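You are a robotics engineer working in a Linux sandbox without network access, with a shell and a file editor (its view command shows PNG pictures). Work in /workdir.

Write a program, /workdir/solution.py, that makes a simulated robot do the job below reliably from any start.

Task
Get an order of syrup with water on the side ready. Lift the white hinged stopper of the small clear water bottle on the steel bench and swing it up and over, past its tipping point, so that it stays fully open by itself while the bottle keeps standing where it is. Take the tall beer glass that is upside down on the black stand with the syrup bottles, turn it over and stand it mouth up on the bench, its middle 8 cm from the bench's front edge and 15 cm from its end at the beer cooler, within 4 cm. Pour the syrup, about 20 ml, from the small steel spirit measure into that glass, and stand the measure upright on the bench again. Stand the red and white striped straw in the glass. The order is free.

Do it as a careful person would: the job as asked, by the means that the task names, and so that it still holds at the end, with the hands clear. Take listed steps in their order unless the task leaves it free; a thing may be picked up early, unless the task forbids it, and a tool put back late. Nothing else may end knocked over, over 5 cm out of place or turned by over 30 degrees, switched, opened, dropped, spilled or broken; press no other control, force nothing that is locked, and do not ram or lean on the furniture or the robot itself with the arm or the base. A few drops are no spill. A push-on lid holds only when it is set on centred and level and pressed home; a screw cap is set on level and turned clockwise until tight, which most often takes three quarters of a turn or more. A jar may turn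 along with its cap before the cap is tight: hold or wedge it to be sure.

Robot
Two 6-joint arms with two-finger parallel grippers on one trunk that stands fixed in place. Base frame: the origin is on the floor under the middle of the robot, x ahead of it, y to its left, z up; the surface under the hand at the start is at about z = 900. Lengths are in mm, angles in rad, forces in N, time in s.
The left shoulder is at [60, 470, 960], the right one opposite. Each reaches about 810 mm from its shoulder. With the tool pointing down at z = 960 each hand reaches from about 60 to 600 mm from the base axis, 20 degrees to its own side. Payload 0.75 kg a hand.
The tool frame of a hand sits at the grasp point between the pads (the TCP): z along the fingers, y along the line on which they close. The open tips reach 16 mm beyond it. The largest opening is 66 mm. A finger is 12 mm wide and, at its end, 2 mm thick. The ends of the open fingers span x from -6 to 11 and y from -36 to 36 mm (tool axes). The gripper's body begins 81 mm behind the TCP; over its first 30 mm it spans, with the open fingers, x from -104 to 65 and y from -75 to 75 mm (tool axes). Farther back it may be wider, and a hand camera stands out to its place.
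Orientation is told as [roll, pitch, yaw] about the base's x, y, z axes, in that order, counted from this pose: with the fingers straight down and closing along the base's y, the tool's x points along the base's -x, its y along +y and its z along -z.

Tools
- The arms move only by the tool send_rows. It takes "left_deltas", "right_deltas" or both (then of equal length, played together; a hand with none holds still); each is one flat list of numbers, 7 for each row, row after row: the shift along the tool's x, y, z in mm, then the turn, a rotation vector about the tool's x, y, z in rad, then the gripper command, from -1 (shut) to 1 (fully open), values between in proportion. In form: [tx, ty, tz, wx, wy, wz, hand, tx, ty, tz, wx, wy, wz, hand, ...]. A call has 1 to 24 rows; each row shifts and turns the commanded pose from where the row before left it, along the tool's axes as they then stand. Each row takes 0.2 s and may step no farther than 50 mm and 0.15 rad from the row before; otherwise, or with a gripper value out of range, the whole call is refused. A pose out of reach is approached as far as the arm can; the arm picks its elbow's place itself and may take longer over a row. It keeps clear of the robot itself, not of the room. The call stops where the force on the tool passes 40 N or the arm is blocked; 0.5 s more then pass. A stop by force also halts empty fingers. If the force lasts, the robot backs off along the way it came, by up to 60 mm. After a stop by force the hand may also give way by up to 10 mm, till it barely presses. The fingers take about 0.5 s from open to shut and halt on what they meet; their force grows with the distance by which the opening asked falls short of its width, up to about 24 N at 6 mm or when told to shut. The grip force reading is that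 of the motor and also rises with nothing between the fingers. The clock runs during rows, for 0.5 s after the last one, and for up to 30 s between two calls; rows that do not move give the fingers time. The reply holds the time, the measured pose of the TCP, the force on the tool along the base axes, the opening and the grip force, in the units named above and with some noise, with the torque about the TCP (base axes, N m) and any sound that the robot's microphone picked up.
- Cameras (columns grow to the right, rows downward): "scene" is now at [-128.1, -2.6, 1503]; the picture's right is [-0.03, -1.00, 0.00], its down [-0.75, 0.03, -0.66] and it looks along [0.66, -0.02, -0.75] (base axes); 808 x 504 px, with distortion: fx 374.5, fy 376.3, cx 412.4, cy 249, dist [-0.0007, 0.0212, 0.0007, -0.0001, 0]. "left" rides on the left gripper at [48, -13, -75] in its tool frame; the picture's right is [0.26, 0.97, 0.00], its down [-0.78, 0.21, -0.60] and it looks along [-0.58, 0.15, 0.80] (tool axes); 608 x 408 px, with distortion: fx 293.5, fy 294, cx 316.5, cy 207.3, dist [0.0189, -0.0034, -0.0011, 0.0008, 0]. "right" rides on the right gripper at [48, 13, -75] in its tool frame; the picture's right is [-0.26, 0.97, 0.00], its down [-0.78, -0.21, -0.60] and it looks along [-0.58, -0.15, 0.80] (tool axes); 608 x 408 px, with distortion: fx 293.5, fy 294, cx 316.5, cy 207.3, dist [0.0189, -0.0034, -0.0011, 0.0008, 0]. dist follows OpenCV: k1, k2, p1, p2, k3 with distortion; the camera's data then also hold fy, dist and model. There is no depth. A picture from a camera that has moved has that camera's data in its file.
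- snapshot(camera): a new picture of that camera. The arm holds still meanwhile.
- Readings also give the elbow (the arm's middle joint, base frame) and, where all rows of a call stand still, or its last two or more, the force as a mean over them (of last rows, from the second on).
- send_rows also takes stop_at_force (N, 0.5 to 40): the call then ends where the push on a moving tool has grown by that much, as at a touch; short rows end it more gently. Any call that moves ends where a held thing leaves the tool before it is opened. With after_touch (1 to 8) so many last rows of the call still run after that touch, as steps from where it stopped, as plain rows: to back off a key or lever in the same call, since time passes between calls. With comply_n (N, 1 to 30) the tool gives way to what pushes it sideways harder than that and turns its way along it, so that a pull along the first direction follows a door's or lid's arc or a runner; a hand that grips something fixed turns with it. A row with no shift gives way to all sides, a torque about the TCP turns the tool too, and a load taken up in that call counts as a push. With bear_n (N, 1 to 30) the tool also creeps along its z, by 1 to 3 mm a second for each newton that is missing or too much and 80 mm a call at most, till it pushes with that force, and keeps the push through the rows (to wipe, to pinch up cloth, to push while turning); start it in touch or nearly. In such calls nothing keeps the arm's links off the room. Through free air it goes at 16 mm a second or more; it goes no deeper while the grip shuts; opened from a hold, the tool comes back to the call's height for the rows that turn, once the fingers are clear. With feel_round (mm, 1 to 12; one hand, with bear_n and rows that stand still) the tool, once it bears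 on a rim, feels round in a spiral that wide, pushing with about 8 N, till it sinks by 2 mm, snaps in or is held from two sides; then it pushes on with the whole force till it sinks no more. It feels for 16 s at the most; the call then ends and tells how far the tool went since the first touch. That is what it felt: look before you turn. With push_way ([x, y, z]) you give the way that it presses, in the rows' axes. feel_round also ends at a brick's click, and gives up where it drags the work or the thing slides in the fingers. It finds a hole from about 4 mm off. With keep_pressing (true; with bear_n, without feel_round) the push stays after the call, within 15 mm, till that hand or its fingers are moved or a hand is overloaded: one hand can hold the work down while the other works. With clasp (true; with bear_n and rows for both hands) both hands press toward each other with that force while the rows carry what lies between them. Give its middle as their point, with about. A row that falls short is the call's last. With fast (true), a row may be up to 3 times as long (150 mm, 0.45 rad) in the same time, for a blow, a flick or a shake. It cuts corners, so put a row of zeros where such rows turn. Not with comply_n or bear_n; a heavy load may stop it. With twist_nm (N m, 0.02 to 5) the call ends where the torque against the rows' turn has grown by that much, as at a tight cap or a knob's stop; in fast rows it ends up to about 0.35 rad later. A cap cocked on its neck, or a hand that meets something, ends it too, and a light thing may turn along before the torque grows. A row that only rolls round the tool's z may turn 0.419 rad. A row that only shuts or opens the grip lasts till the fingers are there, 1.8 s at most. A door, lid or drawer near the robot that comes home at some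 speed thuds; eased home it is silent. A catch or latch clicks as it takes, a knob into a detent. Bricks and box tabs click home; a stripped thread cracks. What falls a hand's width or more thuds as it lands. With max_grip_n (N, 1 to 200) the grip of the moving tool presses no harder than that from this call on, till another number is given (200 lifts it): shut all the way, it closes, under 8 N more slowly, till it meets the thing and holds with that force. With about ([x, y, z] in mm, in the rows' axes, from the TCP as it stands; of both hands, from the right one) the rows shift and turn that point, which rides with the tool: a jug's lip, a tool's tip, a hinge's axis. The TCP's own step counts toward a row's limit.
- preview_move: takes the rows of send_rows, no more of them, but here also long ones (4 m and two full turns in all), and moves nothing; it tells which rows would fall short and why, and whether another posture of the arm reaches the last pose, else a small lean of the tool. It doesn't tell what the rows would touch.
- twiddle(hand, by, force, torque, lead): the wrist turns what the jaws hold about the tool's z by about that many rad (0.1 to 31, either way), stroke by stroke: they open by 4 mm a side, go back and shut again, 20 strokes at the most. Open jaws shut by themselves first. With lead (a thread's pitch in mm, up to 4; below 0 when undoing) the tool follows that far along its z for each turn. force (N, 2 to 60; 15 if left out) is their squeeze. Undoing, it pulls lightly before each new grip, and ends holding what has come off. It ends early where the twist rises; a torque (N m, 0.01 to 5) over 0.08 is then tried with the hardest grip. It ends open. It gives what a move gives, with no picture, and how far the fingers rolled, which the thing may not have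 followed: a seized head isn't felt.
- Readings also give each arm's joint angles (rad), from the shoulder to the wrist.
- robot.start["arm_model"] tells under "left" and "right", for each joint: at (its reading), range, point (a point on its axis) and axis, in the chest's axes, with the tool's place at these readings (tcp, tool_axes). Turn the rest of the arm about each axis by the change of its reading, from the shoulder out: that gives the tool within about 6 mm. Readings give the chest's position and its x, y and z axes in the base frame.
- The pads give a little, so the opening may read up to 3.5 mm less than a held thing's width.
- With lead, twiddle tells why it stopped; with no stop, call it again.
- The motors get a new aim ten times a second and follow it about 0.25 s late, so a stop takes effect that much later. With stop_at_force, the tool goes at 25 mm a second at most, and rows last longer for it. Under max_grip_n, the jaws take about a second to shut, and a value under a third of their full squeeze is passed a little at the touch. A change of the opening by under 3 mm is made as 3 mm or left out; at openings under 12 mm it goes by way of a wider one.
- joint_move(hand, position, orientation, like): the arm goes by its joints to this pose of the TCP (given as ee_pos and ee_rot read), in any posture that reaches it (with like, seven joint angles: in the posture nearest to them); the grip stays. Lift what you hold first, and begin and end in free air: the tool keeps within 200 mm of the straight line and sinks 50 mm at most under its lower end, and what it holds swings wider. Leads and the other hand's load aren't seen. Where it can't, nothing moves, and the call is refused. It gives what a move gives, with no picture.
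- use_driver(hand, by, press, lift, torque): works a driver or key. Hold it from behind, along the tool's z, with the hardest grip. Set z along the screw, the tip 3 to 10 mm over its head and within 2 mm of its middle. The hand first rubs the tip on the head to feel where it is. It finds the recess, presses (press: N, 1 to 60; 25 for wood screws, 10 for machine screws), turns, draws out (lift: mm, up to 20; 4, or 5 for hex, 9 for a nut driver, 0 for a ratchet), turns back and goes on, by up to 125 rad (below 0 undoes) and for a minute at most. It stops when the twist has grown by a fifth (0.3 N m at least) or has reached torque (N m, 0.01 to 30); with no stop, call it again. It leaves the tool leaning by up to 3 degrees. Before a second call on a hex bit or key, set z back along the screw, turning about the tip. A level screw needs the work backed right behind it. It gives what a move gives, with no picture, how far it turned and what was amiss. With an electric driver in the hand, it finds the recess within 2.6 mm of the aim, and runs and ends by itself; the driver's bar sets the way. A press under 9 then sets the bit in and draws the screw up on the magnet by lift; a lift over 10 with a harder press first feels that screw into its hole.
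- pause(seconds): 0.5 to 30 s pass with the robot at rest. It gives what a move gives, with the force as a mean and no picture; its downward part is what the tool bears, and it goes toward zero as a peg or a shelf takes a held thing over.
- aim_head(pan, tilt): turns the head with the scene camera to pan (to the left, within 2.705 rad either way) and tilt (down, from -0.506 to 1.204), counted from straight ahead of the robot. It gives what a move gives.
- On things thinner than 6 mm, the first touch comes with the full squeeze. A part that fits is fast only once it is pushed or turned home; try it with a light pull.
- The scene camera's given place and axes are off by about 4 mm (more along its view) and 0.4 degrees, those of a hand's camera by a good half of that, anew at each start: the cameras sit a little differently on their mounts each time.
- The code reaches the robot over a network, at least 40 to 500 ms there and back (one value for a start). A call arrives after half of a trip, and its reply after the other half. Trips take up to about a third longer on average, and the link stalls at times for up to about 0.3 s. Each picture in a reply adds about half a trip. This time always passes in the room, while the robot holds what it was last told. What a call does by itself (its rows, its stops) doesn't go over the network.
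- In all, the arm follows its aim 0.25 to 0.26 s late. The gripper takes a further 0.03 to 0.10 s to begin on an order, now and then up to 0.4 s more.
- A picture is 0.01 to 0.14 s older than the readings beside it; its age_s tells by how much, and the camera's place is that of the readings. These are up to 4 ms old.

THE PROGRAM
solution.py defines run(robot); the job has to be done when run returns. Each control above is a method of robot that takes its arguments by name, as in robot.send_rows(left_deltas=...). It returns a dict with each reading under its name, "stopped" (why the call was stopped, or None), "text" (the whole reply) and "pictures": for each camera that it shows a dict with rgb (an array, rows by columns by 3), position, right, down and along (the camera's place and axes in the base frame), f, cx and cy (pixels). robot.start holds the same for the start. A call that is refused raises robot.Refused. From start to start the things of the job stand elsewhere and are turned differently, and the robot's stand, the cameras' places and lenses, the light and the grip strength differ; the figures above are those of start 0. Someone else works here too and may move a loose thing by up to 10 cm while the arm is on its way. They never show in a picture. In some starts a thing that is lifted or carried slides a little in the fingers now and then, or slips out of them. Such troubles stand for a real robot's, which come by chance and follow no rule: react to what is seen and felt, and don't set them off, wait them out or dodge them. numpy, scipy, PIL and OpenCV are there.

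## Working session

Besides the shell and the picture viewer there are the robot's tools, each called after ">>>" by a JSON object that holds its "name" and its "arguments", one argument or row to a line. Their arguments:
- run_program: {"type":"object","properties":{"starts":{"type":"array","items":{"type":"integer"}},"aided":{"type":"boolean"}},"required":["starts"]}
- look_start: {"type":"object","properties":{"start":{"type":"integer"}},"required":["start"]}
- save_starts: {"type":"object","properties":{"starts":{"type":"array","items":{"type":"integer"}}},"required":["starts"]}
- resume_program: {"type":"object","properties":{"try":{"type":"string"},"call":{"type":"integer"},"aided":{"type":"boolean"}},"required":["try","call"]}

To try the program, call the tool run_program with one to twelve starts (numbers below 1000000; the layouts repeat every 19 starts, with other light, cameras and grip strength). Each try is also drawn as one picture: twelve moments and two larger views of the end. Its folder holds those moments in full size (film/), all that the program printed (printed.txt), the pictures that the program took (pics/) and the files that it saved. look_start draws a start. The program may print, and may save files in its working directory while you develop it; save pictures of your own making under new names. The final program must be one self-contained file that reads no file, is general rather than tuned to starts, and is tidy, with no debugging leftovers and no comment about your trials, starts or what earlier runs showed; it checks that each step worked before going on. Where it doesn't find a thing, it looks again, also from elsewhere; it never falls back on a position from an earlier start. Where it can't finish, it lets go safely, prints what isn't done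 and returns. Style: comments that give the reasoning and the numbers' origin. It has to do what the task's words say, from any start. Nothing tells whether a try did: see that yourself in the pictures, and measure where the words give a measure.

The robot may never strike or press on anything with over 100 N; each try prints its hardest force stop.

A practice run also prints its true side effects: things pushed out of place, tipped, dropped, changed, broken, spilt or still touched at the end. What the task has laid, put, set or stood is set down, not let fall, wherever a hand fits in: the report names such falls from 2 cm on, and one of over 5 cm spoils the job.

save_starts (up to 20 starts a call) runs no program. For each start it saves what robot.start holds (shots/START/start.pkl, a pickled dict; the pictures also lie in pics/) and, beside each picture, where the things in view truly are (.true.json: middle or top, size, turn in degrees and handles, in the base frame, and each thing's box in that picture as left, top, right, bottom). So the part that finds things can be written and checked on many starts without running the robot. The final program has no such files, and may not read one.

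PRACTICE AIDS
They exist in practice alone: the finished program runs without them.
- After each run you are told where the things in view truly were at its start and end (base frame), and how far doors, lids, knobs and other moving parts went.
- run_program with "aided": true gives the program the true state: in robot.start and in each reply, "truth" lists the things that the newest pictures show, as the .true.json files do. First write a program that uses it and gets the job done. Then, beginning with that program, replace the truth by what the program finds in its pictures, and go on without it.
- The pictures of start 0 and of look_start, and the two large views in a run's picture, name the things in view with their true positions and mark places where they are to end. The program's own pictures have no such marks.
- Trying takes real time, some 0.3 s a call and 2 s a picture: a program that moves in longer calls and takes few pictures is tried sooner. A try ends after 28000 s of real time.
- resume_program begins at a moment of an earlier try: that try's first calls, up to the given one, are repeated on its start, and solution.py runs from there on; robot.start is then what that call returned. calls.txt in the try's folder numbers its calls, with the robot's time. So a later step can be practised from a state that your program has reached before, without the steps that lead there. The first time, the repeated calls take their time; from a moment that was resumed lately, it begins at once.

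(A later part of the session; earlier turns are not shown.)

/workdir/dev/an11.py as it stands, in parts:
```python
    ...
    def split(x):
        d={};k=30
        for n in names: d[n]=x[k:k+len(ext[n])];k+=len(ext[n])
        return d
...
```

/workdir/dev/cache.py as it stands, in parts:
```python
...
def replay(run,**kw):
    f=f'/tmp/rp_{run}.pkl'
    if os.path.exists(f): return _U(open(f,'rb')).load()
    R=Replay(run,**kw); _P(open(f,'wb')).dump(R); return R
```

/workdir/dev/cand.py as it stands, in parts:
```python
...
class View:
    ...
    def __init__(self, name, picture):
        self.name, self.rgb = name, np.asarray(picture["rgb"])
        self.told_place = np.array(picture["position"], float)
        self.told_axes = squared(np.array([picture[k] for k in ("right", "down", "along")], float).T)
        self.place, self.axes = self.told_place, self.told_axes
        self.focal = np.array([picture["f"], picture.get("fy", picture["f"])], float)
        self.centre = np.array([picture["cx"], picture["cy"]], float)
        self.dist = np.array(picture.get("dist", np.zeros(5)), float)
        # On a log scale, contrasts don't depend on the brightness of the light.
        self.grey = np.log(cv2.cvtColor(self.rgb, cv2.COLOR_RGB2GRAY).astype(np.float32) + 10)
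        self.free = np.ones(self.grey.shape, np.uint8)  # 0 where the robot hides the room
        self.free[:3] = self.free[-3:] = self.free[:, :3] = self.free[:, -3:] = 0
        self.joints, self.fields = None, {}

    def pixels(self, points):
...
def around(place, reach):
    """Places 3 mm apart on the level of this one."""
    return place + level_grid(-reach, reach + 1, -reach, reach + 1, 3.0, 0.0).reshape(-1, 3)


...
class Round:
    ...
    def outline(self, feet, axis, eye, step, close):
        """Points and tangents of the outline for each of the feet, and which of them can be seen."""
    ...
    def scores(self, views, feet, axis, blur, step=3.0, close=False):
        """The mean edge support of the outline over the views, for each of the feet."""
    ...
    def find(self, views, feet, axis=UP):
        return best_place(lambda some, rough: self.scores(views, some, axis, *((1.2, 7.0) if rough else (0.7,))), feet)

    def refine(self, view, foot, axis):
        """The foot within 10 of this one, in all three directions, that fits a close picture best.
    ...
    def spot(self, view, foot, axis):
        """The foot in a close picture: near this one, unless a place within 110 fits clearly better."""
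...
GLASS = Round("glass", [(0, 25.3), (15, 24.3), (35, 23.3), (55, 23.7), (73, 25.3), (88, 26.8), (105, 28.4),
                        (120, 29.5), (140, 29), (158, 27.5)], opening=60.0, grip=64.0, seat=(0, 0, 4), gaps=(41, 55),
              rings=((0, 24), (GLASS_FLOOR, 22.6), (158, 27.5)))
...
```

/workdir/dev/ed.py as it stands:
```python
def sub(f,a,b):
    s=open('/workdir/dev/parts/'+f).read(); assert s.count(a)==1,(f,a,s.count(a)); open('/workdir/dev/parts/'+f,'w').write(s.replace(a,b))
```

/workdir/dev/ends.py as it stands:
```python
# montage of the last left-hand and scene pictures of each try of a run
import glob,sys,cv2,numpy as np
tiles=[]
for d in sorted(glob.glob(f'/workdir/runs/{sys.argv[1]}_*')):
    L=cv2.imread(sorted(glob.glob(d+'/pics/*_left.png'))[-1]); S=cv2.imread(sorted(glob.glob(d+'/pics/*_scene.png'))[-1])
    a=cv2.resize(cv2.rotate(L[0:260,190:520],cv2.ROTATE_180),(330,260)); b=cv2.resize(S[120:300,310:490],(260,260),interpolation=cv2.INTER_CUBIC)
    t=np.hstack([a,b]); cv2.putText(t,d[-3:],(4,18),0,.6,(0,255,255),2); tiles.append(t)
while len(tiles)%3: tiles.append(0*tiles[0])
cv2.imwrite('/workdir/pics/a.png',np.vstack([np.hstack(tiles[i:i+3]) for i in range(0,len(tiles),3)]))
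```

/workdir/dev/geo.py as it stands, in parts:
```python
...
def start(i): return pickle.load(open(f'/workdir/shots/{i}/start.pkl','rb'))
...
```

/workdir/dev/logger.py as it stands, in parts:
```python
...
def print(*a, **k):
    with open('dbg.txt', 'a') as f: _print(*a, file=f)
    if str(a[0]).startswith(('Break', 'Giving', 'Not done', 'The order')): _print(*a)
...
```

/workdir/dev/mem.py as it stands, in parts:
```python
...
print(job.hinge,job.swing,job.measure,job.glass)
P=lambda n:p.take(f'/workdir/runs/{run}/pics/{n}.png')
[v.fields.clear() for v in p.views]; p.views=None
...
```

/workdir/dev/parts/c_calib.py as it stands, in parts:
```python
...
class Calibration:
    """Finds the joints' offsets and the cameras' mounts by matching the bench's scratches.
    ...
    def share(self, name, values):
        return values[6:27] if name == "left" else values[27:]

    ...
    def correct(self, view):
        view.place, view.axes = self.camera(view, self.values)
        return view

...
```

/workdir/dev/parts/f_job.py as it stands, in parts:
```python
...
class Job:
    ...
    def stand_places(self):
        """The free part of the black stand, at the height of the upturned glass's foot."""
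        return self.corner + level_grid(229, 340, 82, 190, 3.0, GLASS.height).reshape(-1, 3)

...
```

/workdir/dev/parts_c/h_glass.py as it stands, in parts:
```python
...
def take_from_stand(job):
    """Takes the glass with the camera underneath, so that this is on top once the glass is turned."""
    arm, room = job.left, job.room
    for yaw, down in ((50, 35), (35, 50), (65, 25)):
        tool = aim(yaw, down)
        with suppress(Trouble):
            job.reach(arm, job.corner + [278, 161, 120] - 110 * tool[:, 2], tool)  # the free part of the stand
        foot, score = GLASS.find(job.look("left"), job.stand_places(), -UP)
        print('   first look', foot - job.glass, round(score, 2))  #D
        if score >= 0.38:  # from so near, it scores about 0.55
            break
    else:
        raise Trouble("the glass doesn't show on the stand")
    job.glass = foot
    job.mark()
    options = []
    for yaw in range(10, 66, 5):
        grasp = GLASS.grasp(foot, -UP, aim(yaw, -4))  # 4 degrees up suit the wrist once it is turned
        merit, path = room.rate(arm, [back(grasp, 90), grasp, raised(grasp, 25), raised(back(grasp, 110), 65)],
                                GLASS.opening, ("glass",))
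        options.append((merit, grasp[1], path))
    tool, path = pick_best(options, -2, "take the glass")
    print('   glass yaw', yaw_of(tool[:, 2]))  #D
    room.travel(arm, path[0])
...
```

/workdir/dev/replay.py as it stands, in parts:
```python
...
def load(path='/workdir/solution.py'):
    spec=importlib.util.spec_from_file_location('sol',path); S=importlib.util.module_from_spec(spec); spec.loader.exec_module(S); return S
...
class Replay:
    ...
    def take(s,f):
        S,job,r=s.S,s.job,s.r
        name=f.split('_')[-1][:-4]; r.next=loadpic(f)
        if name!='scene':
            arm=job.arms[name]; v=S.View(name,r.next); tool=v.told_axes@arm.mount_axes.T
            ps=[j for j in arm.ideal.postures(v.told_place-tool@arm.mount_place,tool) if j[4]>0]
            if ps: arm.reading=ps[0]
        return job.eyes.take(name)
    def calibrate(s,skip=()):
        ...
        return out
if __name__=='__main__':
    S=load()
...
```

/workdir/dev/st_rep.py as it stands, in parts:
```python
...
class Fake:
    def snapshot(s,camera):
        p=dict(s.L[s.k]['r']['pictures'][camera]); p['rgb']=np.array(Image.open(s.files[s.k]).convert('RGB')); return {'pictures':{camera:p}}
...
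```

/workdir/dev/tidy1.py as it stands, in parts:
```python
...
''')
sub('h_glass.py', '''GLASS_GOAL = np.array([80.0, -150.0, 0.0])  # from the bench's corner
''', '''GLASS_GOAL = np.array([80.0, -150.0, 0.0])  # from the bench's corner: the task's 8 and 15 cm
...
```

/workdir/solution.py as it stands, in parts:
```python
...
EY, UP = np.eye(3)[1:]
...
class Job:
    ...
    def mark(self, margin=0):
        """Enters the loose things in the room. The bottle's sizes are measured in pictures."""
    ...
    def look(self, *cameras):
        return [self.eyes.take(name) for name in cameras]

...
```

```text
truly, at the start (base frame, mm): swing stopper middle [448.0, -20.0, 1143.0], turned to 0.0 degrees (shut 0.0, open 125.0); tall beer glass middle [538.0, 451.0, 979.0], turned 75.0 degrees; steel work bench top [620.0, -460.0, 900.0], turned -90.0 degrees; spirit measure middle [435.0, 143.0, 944.0], turned -109.0 degrees; paper straw middle [323.0, -140.0, 903.0], turned 12.0 degrees; black steel stand middle [733.0, 620.0, 450.0], turned -90.0 degrees; faceted tumbler middle [396.0, 601.0, 1021.0], turned -80.0 degrees; chilled water tap handle middle [403.0, 598.0, 1339.0], turned to 0.0 degrees (shut 0.0, open 48.0); paper towel middle [419.0, 638.0, 971.0], its own corners [[346.0, 775.0, 973.0], [346.0, 519.0, 947.0], [492.0, 512.0, 950.0], [492.0, 775.0, 974.0]], 96% lying open; drip tray grid middle [419.0, 651.0, 970.0], turned -90.0 degrees; beer tap handle middle [403.0, 683.0, 1345.0], turned to 0.0 degrees (shut 0.0, open 48.0); syrup bottle cap middle [616.0, 431.0, 1206.0], turned -48.0 degrees; peach syrup bottle middle [616.0, 431.0, 1058.0], turned -48.0 degrees; bar spoon middle [535.0, -360.0, 904.0], turned -90.0 degrees; syrup bottle cap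 middle [701.0, 432.0, 1206.0], turned -28.0 degrees; braided beer hose middle [402.0, 512.0, 768.0]
truly, at the end (base frame, mm): swing stopper middle [423.0, -21.0, 1088.0], turned to 125.0 degrees (shut 0.0, open 125.0); tall beer glass middle [336.0, 137.0, 979.0], turned -15.0 degrees; spirit measure middle [436.0, 144.0, 944.0], turned -111.0 degrees; paper straw middle [326.0, 132.0, 1010.0], turned 29.0 degrees; black steel stand middle [733.0, 620.0, 450.0], turned -90.0 degrees; small water bottle middle [450.0, -21.0, 1023.0], turned -91.0 degrees; syrup bottle cap middle [616.0, 431.0, 1206.0], turned -48.0 degrees; card reader cancel key middle [555.0, 206.0, 925.0], slid to -0.0 (shut 0.0, open 2.0); card reader zero key middle [557.0, 190.0, 925.0], slid to -0.0 (shut 0.0, open 2.0); card reader seven key middle [571.0, 208.0, 928.0], slid to -0.0 (shut 0.0, open 2.0); card reader enter key middle [559.0, 173.0, 925.0], slid to -0.0 (shut 0.0, open 2.0); card reader eight key middle [573.0, 192.0, 928.0], slid to -0.0 (shut 0.0, open 2.0); chilled water tap handle middle [403.0, 598.0, 1339.0], turned to 0.0 degrees (shut 0.0, open 48.0); peach syrup bottle middle [616.0, 431.0, 1058.0], turned -48.0 degrees; card reader four key middle [587.0, 211.0, 931.0], slid to -0.0 (shut 0.0, open 2.0); faceted tumbler middle [396.0, 601.0, 1021.0], turned -80.0 degrees
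truly, parts that move: swing stopper turns from 0 (shut) to 125 (open) degrees: 0 at the start, 0 to 125 on the way, 125 at the end; chilled water tap handle turns from 0 (shut) to 48 (open) degrees: 0 at the start, 0 to 0 on the way, 0 at the end; beer tap handle turns from 0 (shut) to 48 (open) degrees: 0 at the start, 0 to 0 on the way, 0 at the end; card reader cancel key slides from 0 (shut) to 2 (open) mm: -0 at the start, -0 to -0 on the way, -0 at the end; card reader zero key slides from 0 (shut) to 2 (open) mm: -0 at the start, -0 to -0 on the way, -0 at the end; card reader enter key slides from 0 (shut) to 2 (open) mm: -0 at the start, -0 to -0 on the way, -0 at the end; card reader seven key slides from 0 (shut) to 2 (open) mm: -0 at the start, -0 to -0 on the way, -0 at the end; card reader eight key slides from 0 (shut) to 2 (open) mm: -0 at the start, -0 to -0 on the way, -0 at the end
The order is ready.

start 233: the program ran to its end; ended at 488 s after 213 calls; force stops 0; side effects: none; picture: runs/042_start233/film.png
truly, at the start (base frame, mm): swing stopper middle [448.0, -20.0, 1143.0], turned to 0.0 degrees (shut 0.0, open 125.0); tall beer glass middle [538.0, 451.0, 979.0], turned 75.0 degrees; steel work bench top [620.0, -460.0, 900.0], turned -90.0 degrees; spirit measure middle [338.0, 64.0, 944.0], turned 94.0 degrees; paper straw middle [322.0, -163.0, 903.0], turned -11.0 degrees; black steel stand middle [733.0, 620.0, 450.0], turned -90.0 degrees; water flow lever middle [435.0, 563.0, 1274.0], turned to 80.0 degrees (shut 0.0, open 90.0); faceted tumbler middle [396.0, 601.0, 1021.0], turned -80.0 degrees; chilled water tap handle middle [403.0, 598.0, 1339.0], turned to 0.0 degrees (shut 0.0, open 48.0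); paper towel middle [419.0, 638.0, 971.0], its own corners [[346.0, 775.0, 973.0], [346.0, 519.0, 947.0], [492.0, 512.0, 950.0], [492.0, 775.0, 974.0]], 96% lying open; drip tray grid middle [419.0, 651.0, 970.0], turned -90.0 degrees; beer tap handle middle [403.0, 683.0, 1345.0], turned to 0.0 degrees (shut 0.0, open 48.0); syrup bottle cap middle [616.0, 431.0, 1206.0], turned -48.0 degrees; peach syrup bottle middle [616.0, 431.0, 1058.0], turned -48.0 degrees; bar spoon middle [535.0, -360.0, 904.0], turned -90.0 degrees; syrup bottle cap middle [701.0, 432.0, 1206.0], turned -28.0 degrees
truly, at the end (base frame, mm): swing stopper middle [424.0, -20.0, 1088.0], turned to 125.0 degrees (shut 0.0, open 125.0); tall beer glass middle [337.0, 135.0, 979.0], turned -5.0 degrees; spirit measure middle [449.0, 205.0, 944.0], turned 131.0 degrees; paper straw middle [329.0, 129.0, 1010.0], turned 43.0 degrees; black steel stand middle [733.0, 620.0, 450.0], turned -90.0 degrees; small water bottle middle [451.0, -21.0, 1023.0], turned -91.0 degrees; syrup bottle cap middle [616.0, 431.0, 1206.0], turned -48.0 degrees; card reader cancel key middle [555.0, 206.0, 925.0], slid to -0.0 (shut 0.0, open 2.0); card reader zero key middle [557.0, 190.0, 925.0], slid to -0.0 (shut 0.0, open 2.0); card reader seven key middle [571.0, 208.0, 928.0], slid to -0.0 (shut 0.0, open 2.0); card reader enter key middle [559.0, 173.0, 925.0], slid to -0.0 (shut 0.0, open 2.0); chilled water tap handle middle [403.0, 598.0, 1339.0], turned to 0.0 degrees (shut 0.0, open 48.0); card reader eight key middle [573.0, 192.0, 928.0], slid to -0.0 (shut 0.0, open 2.0); peach syrup bottle middle [616.0, 431.0, 1058.0], turned -48.0 degrees; card reader four key middle [587.0, 211.0, 931.0],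 slid to -0.0 (shut 0.0, open 2.0); faceted tumbler middle [396.0, 601.0, 1021.0], turned -80.0 degrees
truly, parts that move: swing stopper turns from 0 (shut) to 125 (open) degrees: 0 at the start, 0 to 125 on the way, 125 at the end; water flow lever turns from 0 (shut) to 90 (open) degrees: 80 at the start, 80 to 80 on the way, 80 at the end; chilled water tap handle turns from 0 (shut) to 48 (open) degrees: 0 at the start, 0 to 0 on the way, 0 at the end; beer tap handle turns from 0 (shut) to 48 (open) degrees: 0 at the start, 0 to 0 on the way, 0 at the end; card reader cancel key slides from 0 (shut) to 2 (open) mm: -0 at the start, -0 to -0 on the way, -0 at the end; card reader zero key slides from 0 (shut) to 2 (open) mm: -0 at the start, -0 to -0 on the way, -0 at the end; card reader enter key slides from 0 (shut) to 2 (open) mm: -0 at the start, -0 to -0 on the way, -0 at the end; card reader seven key slides from 0 (shut) to 2 (open) mm: -0 at the start, -0 to -0 on the way, -0 at the end
The order is ready.

start 234: the program ran to its end; ended at 447 s after 210 calls; force stops 0; side effects: none; picture: runs/042_start234/film.png
truly, at the start (base frame, mm): swing stopper middle [448.0, -20.0, 1143.0], turned to 0.0 degrees (shut 0.0, open 125.0); tall beer glass middle [538.0, 451.0, 979.0], turned 75.0 degrees; steel work bench top [620.0, -460.0, 900.0], turned -90.0 degrees; spirit measure middle [486.0, 144.0, 944.0], turned 93.0 degrees; paper straw middle [325.0, 38.0, 903.0], turned 8.0 degrees; black steel stand middle [733.0, 620.0, 450.0], turned -90.0 degrees; water flow lever middle [435.0, 563.0, 1274.0], turned to 80.0 degrees (shut 0.0, open 90.0); faceted tumbler middle [396.0, 601.0, 1021.0], turned -80.0 degrees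; chilled water tap handle middle [403.0, 598.0, 1339.0], turned to 0.0 degrees (shut 0.0, open 48.0); paper towel middle [419.0, 638.0, 971.0], its own corners [[346.0, 775.0, 973.0], [346.0, 519.0, 947.0], [492.0, 512.0, 950.0], [492.0, 775.0, 974.0]], 96% lying open; drip tray grid middle [419.0, 651.0, 970.0], turned -90.0 degrees; beer tap handle middle [403.0, 683.0, 1345.0], turned to 0.0 degrees (shut 0.0, open 48.0); syrup bottle cap middle [616.0, 431.0, 1206.0], turned -48.0 degrees; peach syrup bottle middle [616.0, 431.0, 1058.0], turned -48.0 degrees; bar spoon middle [535.0, -360.0, 904.0], turned -90.0 degrees; syrup bottle cap middle [701.0, 432.0, 1206.0], turned -28.0 degrees
truly, at the end (base frame, mm): swing stopper middle [417.0, -21.0, 1088.0], turned to 125.0 degrees (shut 0.0, open 125.0); tall beer glass middle [339.0, 137.0, 979.0], turned -16.0 degrees; spirit measure middle [445.0, 206.0, 944.0], turned 84.0 degrees; paper straw middle [329.0, 143.0, 1010.0], turned -35.0 degrees; black steel stand middle [733.0, 620.0, 450.0], turned -90.0 degrees; small water bottle middle [444.0, -22.0, 1023.0], turned -92.0 degrees; syrup bottle cap middle [616.0, 431.0, 1206.0], turned -48.0 degrees; card reader cancel key middle [555.0, 206.0, 925.0], slid to -0.0 (shut 0.0, open 2.0); card reader zero key middle [557.0, 190.0, 925.0], slid to -0.0 (shut 0.0, open 2.0); card reader seven key middle [571.0, 208.0, 928.0], slid to -0.0 (shut 0.0, open 2.0); card reader enter key middle [559.0, 173.0, 925.0], slid to -0.0 (shut 0.0, open 2.0); chilled water tap handle middle [403.0, 598.0, 1339.0], turned to 0.0 degrees (shut 0.0, open 48.0); card reader eight key middle [573.0, 192.0, 928.0], slid to -0.0 (shut 0.0, open 2.0); peach syrup bottle middle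 [616.0, 431.0, 1058.0], turned -48.0 degrees; card reader four key middle [587.0, 211.0, 931.0], slid to -0.0 (shut 0.0, open 2.0); faceted tumbler middle [396.0, 601.0, 1021.0], turned -80.0 degrees
truly, parts that move: swing stopper turns from 0 (shut) to 125 (open) degrees: 0 at the start, 0 to 125 on the way, 125 at the end; water flow lever turns from 0 (shut) to 90 (open) degrees: 80 at the start, 80 to 80 on the way, 80 at the end; chilled water tap handle turns from 0 (shut) to 48 (open) degrees: 0 at the start, 0 to 0 on the way, 0 at the end; beer tap handle turns from 0 (shut) to 48 (open) degrees: 0 at the start, 0 to 0 on the way, 0 at the end; card reader cancel key slides from 0 (shut) to 2 (open) mm: -0 at the start, -0 to -0 on the way, -0 at the end; top drawer slides from 0 (shut) to 475 (open) mm: 0 at the start, 0 to 0 on the way, 0 at the end; card reader seven key slides from 0 (shut) to 2 (open) mm: -0 at the start, -0 to -0 on the way, -0 at the end; card reader eight key slides from 0 (shut) to 2 (open) mm: -0 at the start, -0 to -0 on the way, -0 at the end
Breaking off stand_straw: the straw isn't where it was.
The order is ready.
```

```bash
cd /workdir/dev; pkill -f memlog 2>/dev/null; sort -k2 -n /tmp/memlog.txt | head -2; tail -1 /tmp/memlog.txt; python3 ends.py 042; python3 vol.py 042; ls ../runs/042_start215/pics/*.png | xargs -n1 basename | tr '\n' ' '
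```

```text
12:36:20 2064 oom_kill 1
12:37:05 2072 oom_kill 1
12:53:54 3623 oom_kill 1
215 width 44.1 depth 13.4 -> 21 ml
224 width 48.2 depth 14.1 -> 26 ml
225 width 48.2 depth 16.3 -> 30 ml
226 width 43.7 depth 16.5 -> 25 ml
227 width 43.5 depth 13.5 -> 20 ml
228 width 44.1 depth 15.9 -> 24 ml
229 width 39.3 depth 17.2 -> 21 ml
230 width 42.0 depth 14.5 -> 20 ml
231 width 42.4 depth 17.2 -> 24 ml
232 width 45.9 depth 16.0 -> 26 ml
233 width 44.8 depth 15.1 -> 24 ml
234 width 44.2 depth 15.6 -> 24 ml
000_left.png 000_right.png 000_scene.png 002_scene.png 006_left.png 009_left.png 012_left.png 015_left.png 018_left.png 022_left.png 028_right.png 032_right.png 035_right.png 038_right.png 042_right.png 048_scene.png 049_left.png 050_right.png 059_scene.png 060_right.png 063_scene.png 064_right.png 089_scene.png 090_left.png 091_right.png 095_left.png 102_left.png 111_scene.png 112_left.png 113_right.png 115_left.png 119_right.png 123_left.png 128_left.png 133_left.png 144_left.png 146_left.png 154_left.png 162_scene.png 163_left.png 164_right.png 167_left.png 175_left.png 180_left.png 184_scene.png 185_right.png 186_left.png 188_left.png 195_left.png 198_left.png 205_left.png 211_scene.png 212_left.png 213_right.png 217_scene.png 218_right.png 231_left.png 232_scene.png 240_left.png 250_scene.png 251_left.png 252_right.png 
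```

View /workdir/pics/a.png

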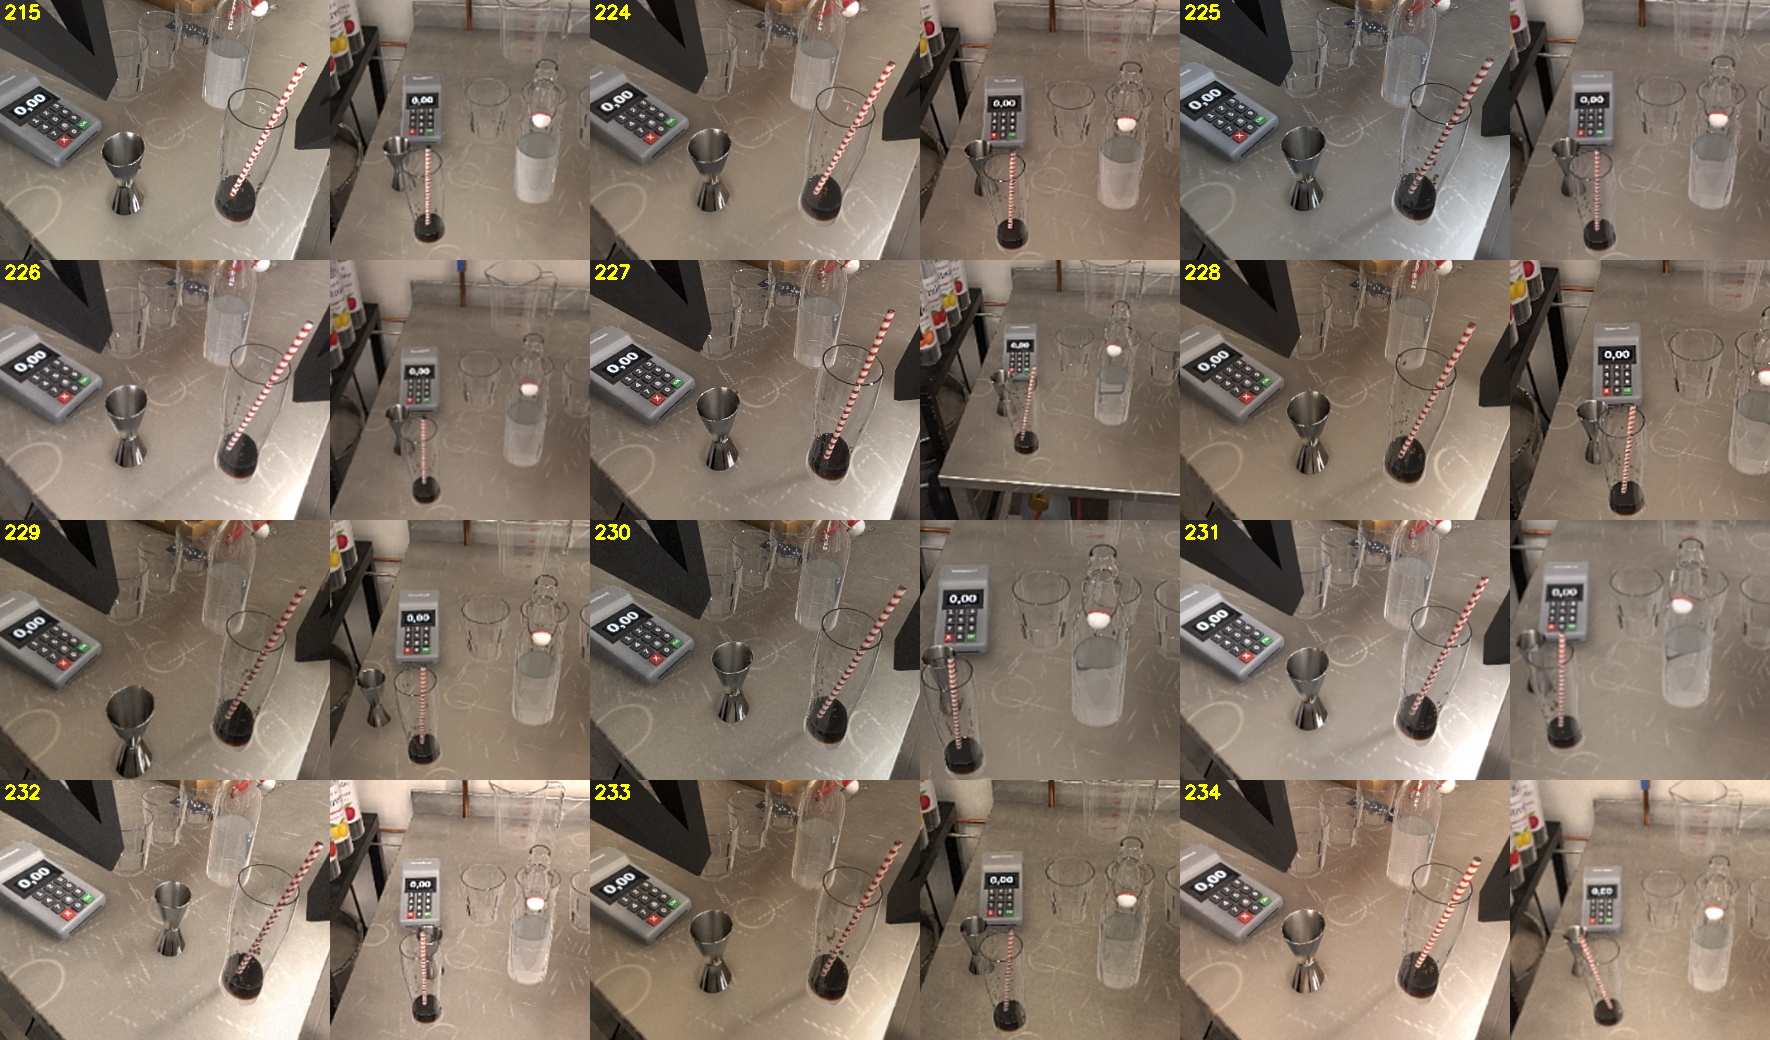

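```bash
cd /workdir/dev; cat > t215.py <<'E'
from replay import *
import cv2
S=load(); run='042_start215'; p=Replay(S,run); p.calibrate(); job=p.job
print('corner',job.corner)
P=lambda n:p.take(f'/workdir/runs/{run}/pics/{n}.png')
tiles=[]
for a,b in (('095_left','102_left'),('128_left','133_left')):
    v=P(a); foot,sc=S.GLASS.find([v],job.stand_places(),-S.UP); print(a,foot,round(sc,2))
    job.left.gap=60; w=P(b)
    feet=S.around(foot,110); rough=S.GLASS.scores([w],feet,-S.UP,2.5,5.0,close=True); fits=[S.GLASS.refine(w,foot,-S.UP)]
    for _ in range(3):
        rough[np.linalg.norm(feet-fits[-1][0],axis=1)<15]=-1; fits.append(S.GLASS.refine(w,feet[rough.argmax()],-S.UP))
    print(b,[(np.round(f-foot).tolist(),round(float(s),3)) for f,s in fits])
    im=cv2.cvtColor(w.rgb,cv2.COLOR_RGB2BGR).copy()
    best=max(fits[1:],key=lambda f:f[1])
    for (f,s),c in ((fits[0],(0,255,0)),(best,(0,0,255))):
        pts,_,sh=S.GLASS.outline(f[None],-S.UP,w.place,5.0,True)
        for u in w.pixels(pts[0][sh[0]]): cv2.circle(im,(int(u[0]),int(u[1])),1,c,-1)
    tiles.append(np.hstack([cv2.cvtColor(w.rgb,cv2.COLOR_RGB2BGR),im]))
cv2.imwrite('/workdir/pics/a.png',np.vstack(tiles))
E
python3 t215.py
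```

```text
corner [271. 289. 900.]
095_left [ 540.1  433.2 1058. ] 0.45
102_left [([8.0, 20.0, -2.0], 0.65), ([26.0, 114.0, 2.0], 0.344), ([8.0, 20.0, -1.0], 0.656), ([8.0, 20.0, -1.0], 0.656)]
128_left [ 545.4  448.7 1058. ] 0.46
133_left [([3.0, 6.0, -2.0], 0.604), ([2.0, 5.0, -2.0], 0.61), ([2.0, 5.0, -2.0], 0.61), ([2.0, 5.0, -2.0], 0.61)]
```

View /workdir/pics/a.png

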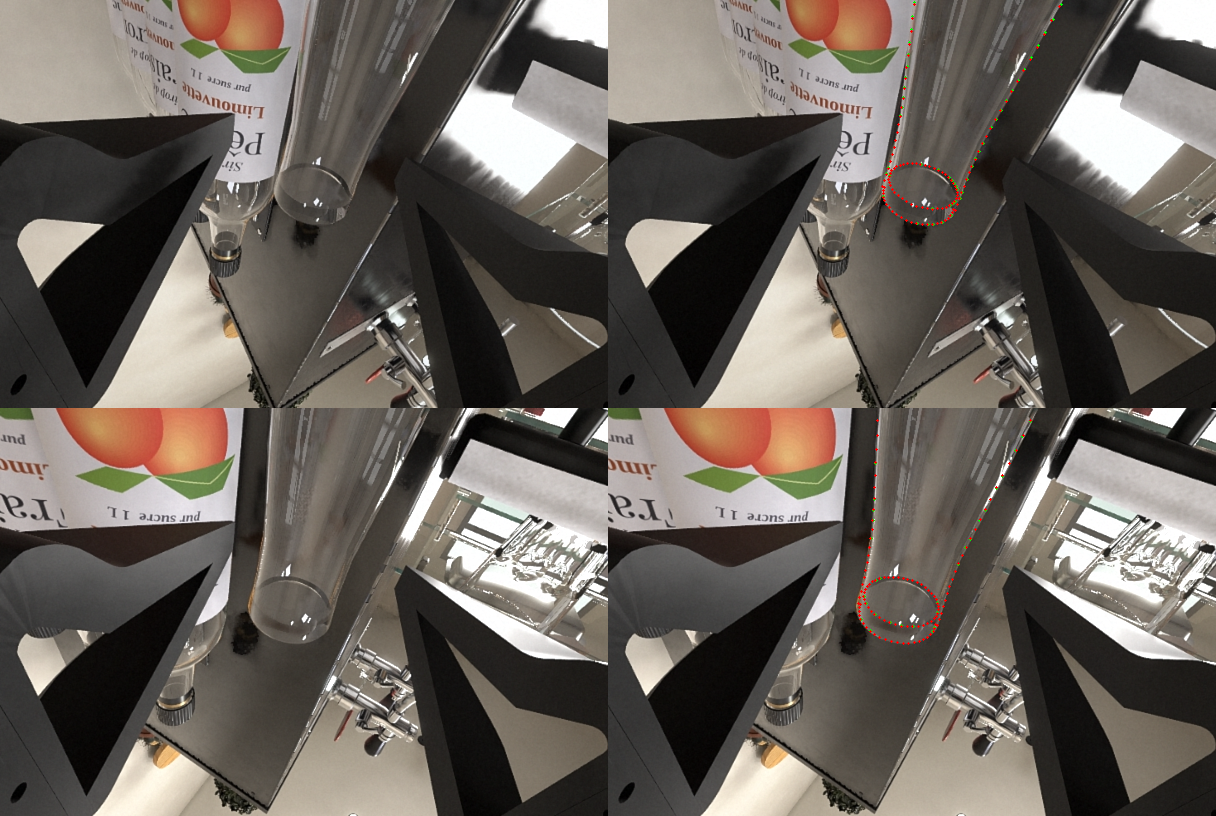

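```bash
cd /workdir/dev; cat >> t215.py <<'E'
tiles=[]
for a in ('095_left','128_left'):
    v=P(a); im=cv2.cvtColor(v.rgb,cv2.COLOR_RGB2BGR); raw=cv2.resize(im[0:330,180:480],None,fx=2,fy=2,interpolation=cv2.INTER_CUBIC); im=raw.copy()
    for f,c in ((np.array([540.1,433.2,1058]),(0,0,255)),(np.array([545.4,448.7,1058]),(0,255,0))):
        f,s=S.GLASS.find([v],S.around(f,3),-S.UP); print(a,f,round(s,3),'close',S.GLASS.scores([v],f[None],-S.UP,0.7,close=True).round(3),S.GLASS.refine(v,f,-S.UP))
        pts,_,sh=S.GLASS.outline(f[None],-S.UP,v.place,4.0,False)
        for u in v.pixels(pts[0][sh[0]]): cv2.circle(im,(int((u[0]-180)*2),int(u[1]*2)),1,c,-1)
    tiles.append(np.hstack([raw,im]))
cv2.imwrite('/workdir/pics/a.png',tiles[0])
E
python3 t215.py | tail -4
```

```text
095_left [ 540.1  433.2 1058. ] 0.448 close [0.3] (array([ 546.3,  450.5, 1054.7]), np.float64(0.43666475306152214))
095_left [ 545.4  449.1 1058. ] 0.432 close [0.3] (array([ 546.6,  450.7, 1054.8]), np.float64(0.4357796187375169))
128_left [ 541.2  433.9 1058. ] 0.421 close [0.3] (array([ 545.7,  449.3, 1054.9]), np.float64(0.42087079702926894))
128_left [ 545.4  448.7 1058. ] 0.457 close [0.3] (array([ 547.5,  451.7, 1054. ]), np.float64(0.40904255697653225))
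```

View /workdir/pics/a.png

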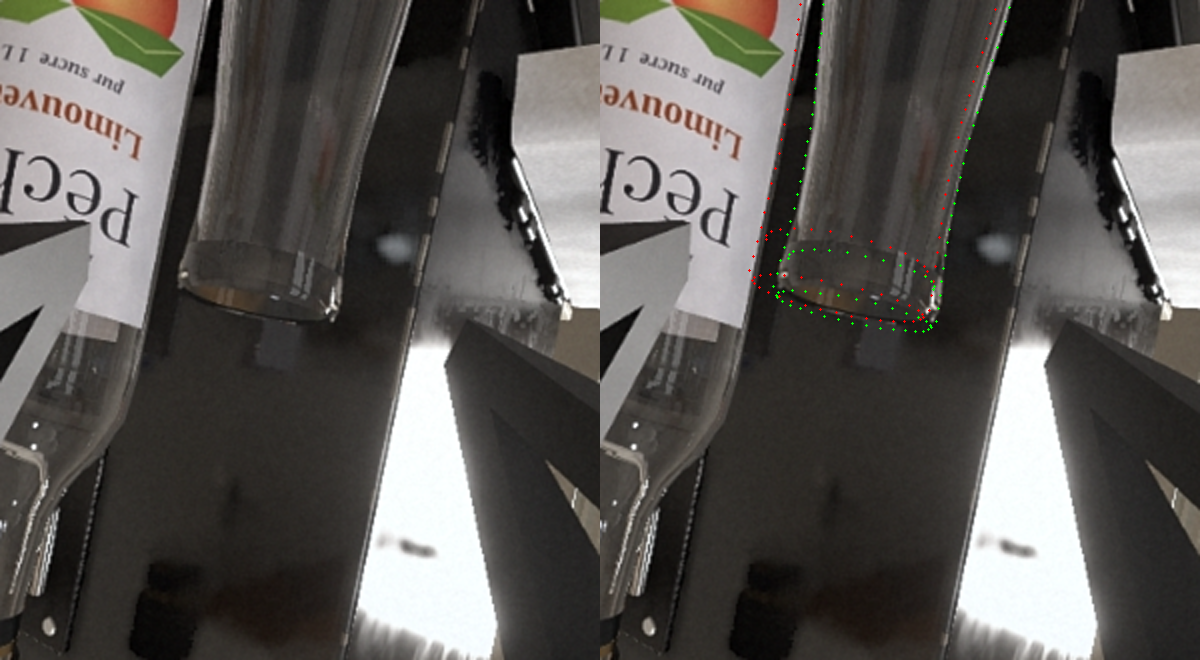

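```bash
cd /workdir/dev; mkdir -p fl; cat > fl_data.py <<'E'
import replay, pickle, cv2, geo
from replay import *
cv2.setNumThreads(1)
replay.start=lambda n: geo.start(n if os.path.isdir(f'/workdir/shots/{n}') else n%19)
S=load('/workdir/dev/final_f.py')
for run in sys.argv[1:]:
    if os.path.exists(f'fl/{run}.pkl'): continue
    p=Replay(S,run); p.calibrate()
    pickle.dump((p.cal.values,p.job.corner,p.k),open(f'fl/{run}.pkl','wb')); print(run,len(p.cal.matches),flush=True)
E
R=$(cd ../runs; ls -d 026_* 027_* 028_* 033_* 034_* 037_* 040_* 042_*); echo $R | wc -w
(OMP_NUM_THREADS=1 OPENBLAS_NUM_THREADS=1 python3 fl_data.py $(echo $R | tr ' ' '\n' | awk 'NR%2==1') > /tmp/s1.txt 2>&1 & OMP_NUM_THREADS=1 OPENBLAS_NUM_THREADS=1 python3 fl_data.py $(echo $R | tr ' ' '\n' | awk 'NR%2==0') > /tmp/s2.txt 2>&1; wait); cat /tmp/s1.txt /tmp/s2.txt | awk '{print $2}' | sort | uniq -c
```

```text
96
     96 11
```

```bash
cd /workdir/dev; cat > fl.py <<'E'
import replay, pickle, cv2, geo
from replay import *
cv2.setNumThreads(1)
replay.start=lambda n: geo.start(n if os.path.isdir(f'/workdir/shots/{n}') else n%19)
def calibrated(S,run):
    p=Replay(S,run); job=p.job; values,job.corner,p.k=pickle.load(open(f'/workdir/dev/fl/{run}.pkl','rb'))
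    scene=p.take(p.files[0]); job.eyes.calibration=cal=S.Calibration(job.arms,scene,job.corner); cal.values=values; cal.correct(scene)
    for name,arm in job.arms.items(): arm.errors=cal.share(name,values)[:15].copy()
    p.scene=scene
    return p
if __name__=='__main__':
  S=load('/workdir/dev/final_f.py')
  for run in sys.argv[1:]:
    p=calibrated(S,run); job=p.job
    L=[f for f in p.files[p.k:] if 'left' in f]
    import json
    pos=[np.array(json.load(open(f[:-3]+'json'))['position'])-job.corner for f in L]
    i=[k for k,q in enumerate(pos) if q[1]>-30 and q[0]>60 and 150<q[2]<260 and k+1<len(L) and pos[k+1][1]>20 and pos[k+1][2]<90]
    if not i: print(run,'?'); continue
    i=i[0]; job.left.gap=66; v=p.take(L[i]); job.left.gap=60; w=p.take(L[i+1])
    foot,sc=S.GLASS.find([v],job.stand_places(),-S.UP)
    true=S.GLASS.spot(w,foot,-S.UP); ref,rs=S.GLASS.refine(v,foot,-S.UP)
    multi=max((S.GLASS.find([v],job.stand_places()+dz*S.UP,-S.UP) for dz in (-4,-2,0,2,4)),key=lambda m:m[1])
    print(run,'true',np.round(true-job.corner),'find %.2f'%sc,np.round(foot-true),'refine %.2f'%rs,np.round(ref-true),'levels %.2f'%multi[1],np.round(multi[0]-true),'ERR %.1f %.1f %.1f'%tuple(np.linalg.norm((f-true)[:2]) for f in (foot,ref,multi[0])),flush=True)
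E
R=$(ls fl | sed 's/.pkl//'); export OMP_NUM_THREADS=1 OPENBLAS_NUM_THREADS=1
(python3 fl.py $(echo $R | tr ' ' '\n' | awk 'NR%2==1') > /tmp/s1.txt 2>&1 & python3 fl.py $(echo $R | tr ' ' '\n' | awk 'NR%2==0') > /tmp/s2.txt 2>&1; wait); cat /tmp/s1.txt /tmp/s2.txt | sort > /tmp/fl.txt; grep -vc ERR /tmp/fl.txt; grep -v ERR /tmp/fl.txt | head; python3 - <<'E'
import numpy as np
L=[l for l in open('/tmp/fl.txt') if 'ERR' in l]; E=np.array([l.split('ERR')[1].split() for l in L],float)
print(len(L),'median',np.median(E,0),'p90',np.percentile(E,90,0),'max',E.max(0))
for l,e in zip(L,E):
    if e.max()>6.5: print(l.rstrip())
E
```

```text
1
028_start174 ?
95 median [2.3 1.3 1.4] p90 [4.62 2.76 4.06] max [21.3  8.3 12.5]
027_start155 true [279. 162. 157.] find 0.55 [-2. -2.  1.] refine 0.44 [-1.  0. -0.] levels 0.55 [ 5. 11. -3.] ERR 3.1 0.7 12.5
027_start158 true [277. 169. 160.] find 0.44 [-2. -8. -2.] refine 0.45 [-2. -8. -6.] levels 0.58 [-2. -8. -6.] ERR 7.8 8.3 8.2
034_start200 true [272. 164. 157.] find 0.54 [-5. -6.  1.] refine 0.46 [-1. -1. -1.] levels 0.58 [-2. -2. -1.] ERR 7.9 1.8 2.9
040_start223 true [271. 163. 157.] find 0.56 [-3. -5.  1.] refine 0.45 [-1. -2. -0.] levels 0.57 [ 3.  9. -3.] ERR 5.7 2.8 9.3
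042_start215 true [277. 164. 156.] find 0.45 [ -8. -20.   2.] refine 0.44 [-1. -3. -1.] levels 0.55 [-2. -4.  0.] ERR 21.3 3.0 4.3
```

```bash
cd /workdir/dev; python3 - <<'E'
from ed import sub
sub('h_glass.py','''        foot, score = GLASS.find(job.look("left"), job.stand_places(), -UP)
''','''        view, = job.look("left")
        foot, score = GLASS.find([view], job.stand_places(), -UP)
''')
sub('h_glass.py','''    job.glass = foot
    job.mark()
''','''    # At a fixed height its rings can be missed, and then the syrup bottle's edge passes for its wall.
    foot[:2] = GLASS.refine(view, foot, -UP)[0][:2]
    job.glass = foot
    job.mark()
''')
E
sed -n 44,76p ../runs/042_start231/calls.txt; echo; sed -n 44,76p ../runs/042_start230/calls.txt | tr '\n' ';'; cat logger.py | head -60
```

```text
44 114.0 s snapshot
45 114.1 s snapshot
46 117.0 s send_rows
47 119.6 s send_rows
48 120.8 s send_rows
49 122.1 s send_rows
50 123.1 s send_rows
51 124.2 s send_rows
52 125.2 s send_rows
53 126.2 s send_rows
54 128.6 s send_rows
55 130.4 s send_rows
56 135.9 s send_rows
57 137.5 s send_rows
58 140.8 s send_rows
59 146.2 s send_rows
60 147.9 s send_rows
61 150.7 s send_rows
62 152.5 s send_rows
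63 158.0 s send_rows
64 158.8 s send_rows
65 164.1 s send_rows
66 164.3 s snapshot
67 164.4 s snapshot
68 164.6 s snapshot
69 173.1 s send_rows
70 174.5 s send_rows
71 174.6 s snapshot
72 178.1 s send_rows
73 179.1 s send_rows
74 181.0 s send_rows
75 182.0 s send_rows
76 182.3 s snapshot

44 125.2 s send_rows;45 125.5 s snapshot;46 126.0 s snapshot;47 129.1 s send_rows;48 132.0 s send_rows;49 133.4 s send_rows;50 134.8 s send_rows;51 136.1 s send_rows;52 137.3 s send_rows;53 139.8 s send_rows;54 141.6 s send_rows;55 147.3 s send_rows;56 149.7 s send_rows;57 153.2 s send_rows;58 158.8 s send_rows;59 161.0 s send_rows;60 164.0 s send_rows;61 166.1 s send_rows;62 171.9 s send_rows;63 173.4 s send_rows;64 178.7 s send_rows;65 179.0 s snapshot;66 179.5 s snapshot;67 180.0 s snapshot;68 188.8 s send_rows;69 190.5 s send_rows;70 190.8 s snapshot;71 193.0 s send_rows;72 196.3 s send_rows;73 197.7 s send_rows;74 198.9 s send_rows;75 201.0 s send_rows;76 202.2 s send_rows;# ---- development only: logs every call, saves and loads states ----
import pickle as _pk, time, sys
np.set_printoptions(precision=2, suppress=True, linewidth=200)
_print = print
def print(*a, **k):
    with open('dbg.txt', 'a') as f: _print(*a, file=f)
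    if str(a[0]).startswith(('Break', 'Giving', 'Not done', 'The order')): _print(*a)
class _Log:
    def __init__(s, robot, calls=0):
        s._r = robot; s.Refused = robot.Refused; s.start = robot.start; s.tag = ''; s.calls = calls; s.T = {}; s.last = None
        s._add('start', {}, robot.start)
    def _add(s, name, kw, r):
        e = dict(name=name, kw=kw, tag=s.tag, r={k: v for k, v in r.items() if k != 'text' or name in ('preview_move',) or r.get('stopped')})
        if 'pictures' in r:
            e['r']['pictures'] = {c: {k: v for k, v in p.items() if k != 'rgb'} for c, p in r['pictures'].items()}
        for t in r.get('truth', []): s.T[t['name']] = t
        if 'left_force' in r: s.last = r
        with open('log.pkl', 'ab') as f: _pk.dump(e, f)
    def __getattr__(s, name):
        def call(**kw):
            r = getattr(s._r, name)(**kw); s.calls += 1; s._add(name, kw, r); return r
        return call
class _P(_pk.Pickler):
    def persistent_id(s, o):
        if isinstance(o, type) and globals().get(o.__name__) is o and o.__module__ == __name__: return o.__name__
        if isinstance(o, _Log): return 'robot'
def _save(job):
    with open('state_%d.pkl' % job.robot.calls, 'wb') as f: _P(f).dump((job, job.robot.T))
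    print('saved at call', job.robot.calls)
def _load(robot, path):
    class U(_pk.Unpickler):
        def persistent_load(s, name): return robot if name == 'robot' else globals()[name]
    job, T = U(open(path, 'rb')).load(); robot.T = {**T, **robot.T}
    return job
def _resume(robot, calls, path):
    robot = _Log(robot, calls); job = _load(robot, '/workdir/runs/' + path); robot.tag = 'resumed'
    r = robot.pause(seconds=0.5)
    for arm in job.arms.values():
        arm.read(r); arm.command = arm._command_for(arm.joints)
    return job
```

```bash
cd /workdir; cat > solution.py <<'E'
def run(robot):
    print(robot.start.get("right_ee_pos"), robot.start.get("right_force"))
    for camera in ("scene", "right", "left"):
        for t in robot.snapshot(camera=camera)["truth"]:
            if t["name"] in ("swing stopper", "small water bottle"):
                print(camera, {k: v for k, v in t.items() if k != "box"})
E
```

```text
(no output)
```

>>> {"name": "resume_program", "arguments": {
  "try": "042_start231",
  "call": 59,
  "aided": true
}}

```text
start 231: the program ran to its end; ended at 147 s after 3 calls; force stops 0; side effects: bottle small stopper is still touched; picture: runs/043_start231/film.png
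truly, at the start (base frame, mm): swing stopper middle [498.0, 30.0, 1143.0], turned to 0.0 degrees (shut 0.0, open 125.0); tall beer glass middle [588.0, 501.0, 979.0], turned 75.0 degrees; steel work bench top [670.0, -410.0, 900.0], turned -90.0 degrees; spirit measure middle [535.0, 261.0, 944.0], turned -91.0 degrees; paper straw middle [431.0, -44.0, 903.0], turned -7.0 degrees; black steel stand middle [784.0, 670.0, 450.0], turned -90.0 degrees; water flow lever middle [485.0, 613.0, 1274.0], turned to 80.0 degrees (shut 0.0, open 90.0); faceted tumbler middle [446.0, 651.0, 1021.0], turned -80.0 degrees; chilled water tap handle middle [453.0, 648.0, 1339.0], turned to 0.0 degrees (shut 0.0, open 48.0); paper towel middle [469.0, 688.0, 971.0], its own corners [[396.0, 825.0, 973.0], [396.0, 569.0, 947.0], [542.0, 562.0, 950.0], [542.0, 825.0, 974.0]], 96% lying open; drip tray grid middle [469.0, 701.0, 970.0], turned -90.0 degrees; beer tap handle middle [453.0, 733.0, 1345.0], turned to 0.0 degrees (shut 0.0, open 48.0); syrup bottle cap middle [666.0, 481.0, 1206.0], turned -48.0 degrees; peach syrup bottle middle [666.0, 481.0, 1058.0], turned -48.0 degrees; bar spoon middle [585.0, -310.0, 904.0], turned -90.0 degrees; braided beer hose middle [452.0, 562.0, 768.0]
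truly, at the end (base frame, mm): swing stopper middle [475.0, 36.0, 1089.0], turned to 125.0 degrees (shut 0.0, open 125.0); tall beer glass middle [588.0, 501.0, 979.0], turned 75.0 degrees; steel work bench top [670.0, -410.0, 900.0], turned -90.0 degrees; spirit measure middle [535.0, 261.0, 944.0], turned -91.0 degrees; paper straw middle [431.0, -44.0, 903.0], turned -7.0 degrees; black steel stand middle [784.0, 670.0, 450.0], turned -90.0 degrees; small water bottle middle [501.0, 32.0, 1024.0], turned -99.0 degrees; faceted tumbler middle [640.0, 120.0, 949.0], turned -90.0 degrees; faceted tumbler middle [648.0, 20.0, 949.0], turned -70.0 degrees; faceted tumbler middle [640.0, -80.0, 949.0], turned -50.0 degrees; card reader middle [680.0, 250.0, 926.0], turned -82.0 degrees; tuna sandwich sign middle [680.0, -145.0, 901.0], turned 0.0 degrees; bar spoon middle [585.0, -310.0, 904.0], turned -90.0 degrees; peach syrup bottle middle [666.0, 481.0, 1058.0], turned -48.0 degrees; syrup bottle cap middle [666.0, 481.0, 1206.0], turned -48.0 degrees
truly, parts that move: swing stopper turns from 0 (shut) to 125 (open) degrees: 0 at the start, 0 to 125 on the way, 125 at the end; water flow lever turns from 0 (shut) to 90 (open) degrees: 80 at the start, 80 to 80 on the way, 80 at the end; chilled water tap handle turns from 0 (shut) to 48 (open) degrees: 0 at the start, 0 to 0 on the way, 0 at the end; beer tap handle turns from 0 (shut) to 48 (open) degrees: 0 at the start, 0 to 0 on the way, 0 at the end; card reader cancel key slides from 0 (shut) to 2 (open) mm: -0 at the start, -0 to -0 on the way, -0 at the end; card reader zero key slides from 0 (shut) to 2 (open) mm: -0 at the start, -0 to -0 on the way, -0 at the end; card reader enter key slides from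 0 (shut) to 2 (open) mm: -0 at the start, -0 to -0 on the way, -0 at the end; card reader seven key slides from 0 (shut) to 2 (open) mm: -0 at the start, -0 to -0 on the way, -0 at the end
[453.1, 18.8, 1097.0] [-21.1, -13.2, 0.5]
scene {'name': 'swing stopper', 'centre': [475.0, 36.0, 1089.0], 'handles': [[463.0, 38.0, 1083.0]], 'moves': 'turns', 'axis': [-0.15, -0.99, 0.01], 'pivot': [502.0, 32.0, 1109.0], 'now': 125.0, 'shut_open': [0.0, 125.0]}
scene {'name': 'small water bottle', 'centre': [501.0, 32.0, 1024.0], 'size': [68.0, 68.0, 247.0], 'yaw': -99.0, 'tilt': 1, 'foot_top_z': [900.0, 1148.0]}
right {'name': 'swing stopper', 'centre': [475.0, 36.0, 1089.0], 'handles': [[463.0, 38.0, 1083.0]], 'moves': 'turns', 'axis': [-0.15, -0.99, 0.01], 'pivot': [502.0, 32.0, 1109.0], 'now': 125.0, 'shut_open': [0.0, 125.0]}
right {'name': 'small water bottle', 'centre': [501.0, 32.0, 1024.0], 'size': [68.0, 68.0, 247.0], 'yaw': -99.0, 'tilt': 1, 'foot_top_z': [900.0, 1148.0]}
left {'name': 'swing stopper', 'centre': [475.0, 36.0, 1089.0], 'handles': [[463.0, 38.0, 1083.0]], 'moves': 'turns', 'axis': [-0.15, -0.99, 0.01], 'pivot': [502.0, 32.0, 1109.0], 'now': 125.0, 'shut_open': [0.0, 125.0]}
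left {'name': 'small water bottle', 'centre': [501.0, 32.0, 1024.0], 'size': [68.0, 68.0, 247.0], 'yaw': -99.0, 'tilt': 1, 'foot_top_z': [900.0, 1148.0]}
```

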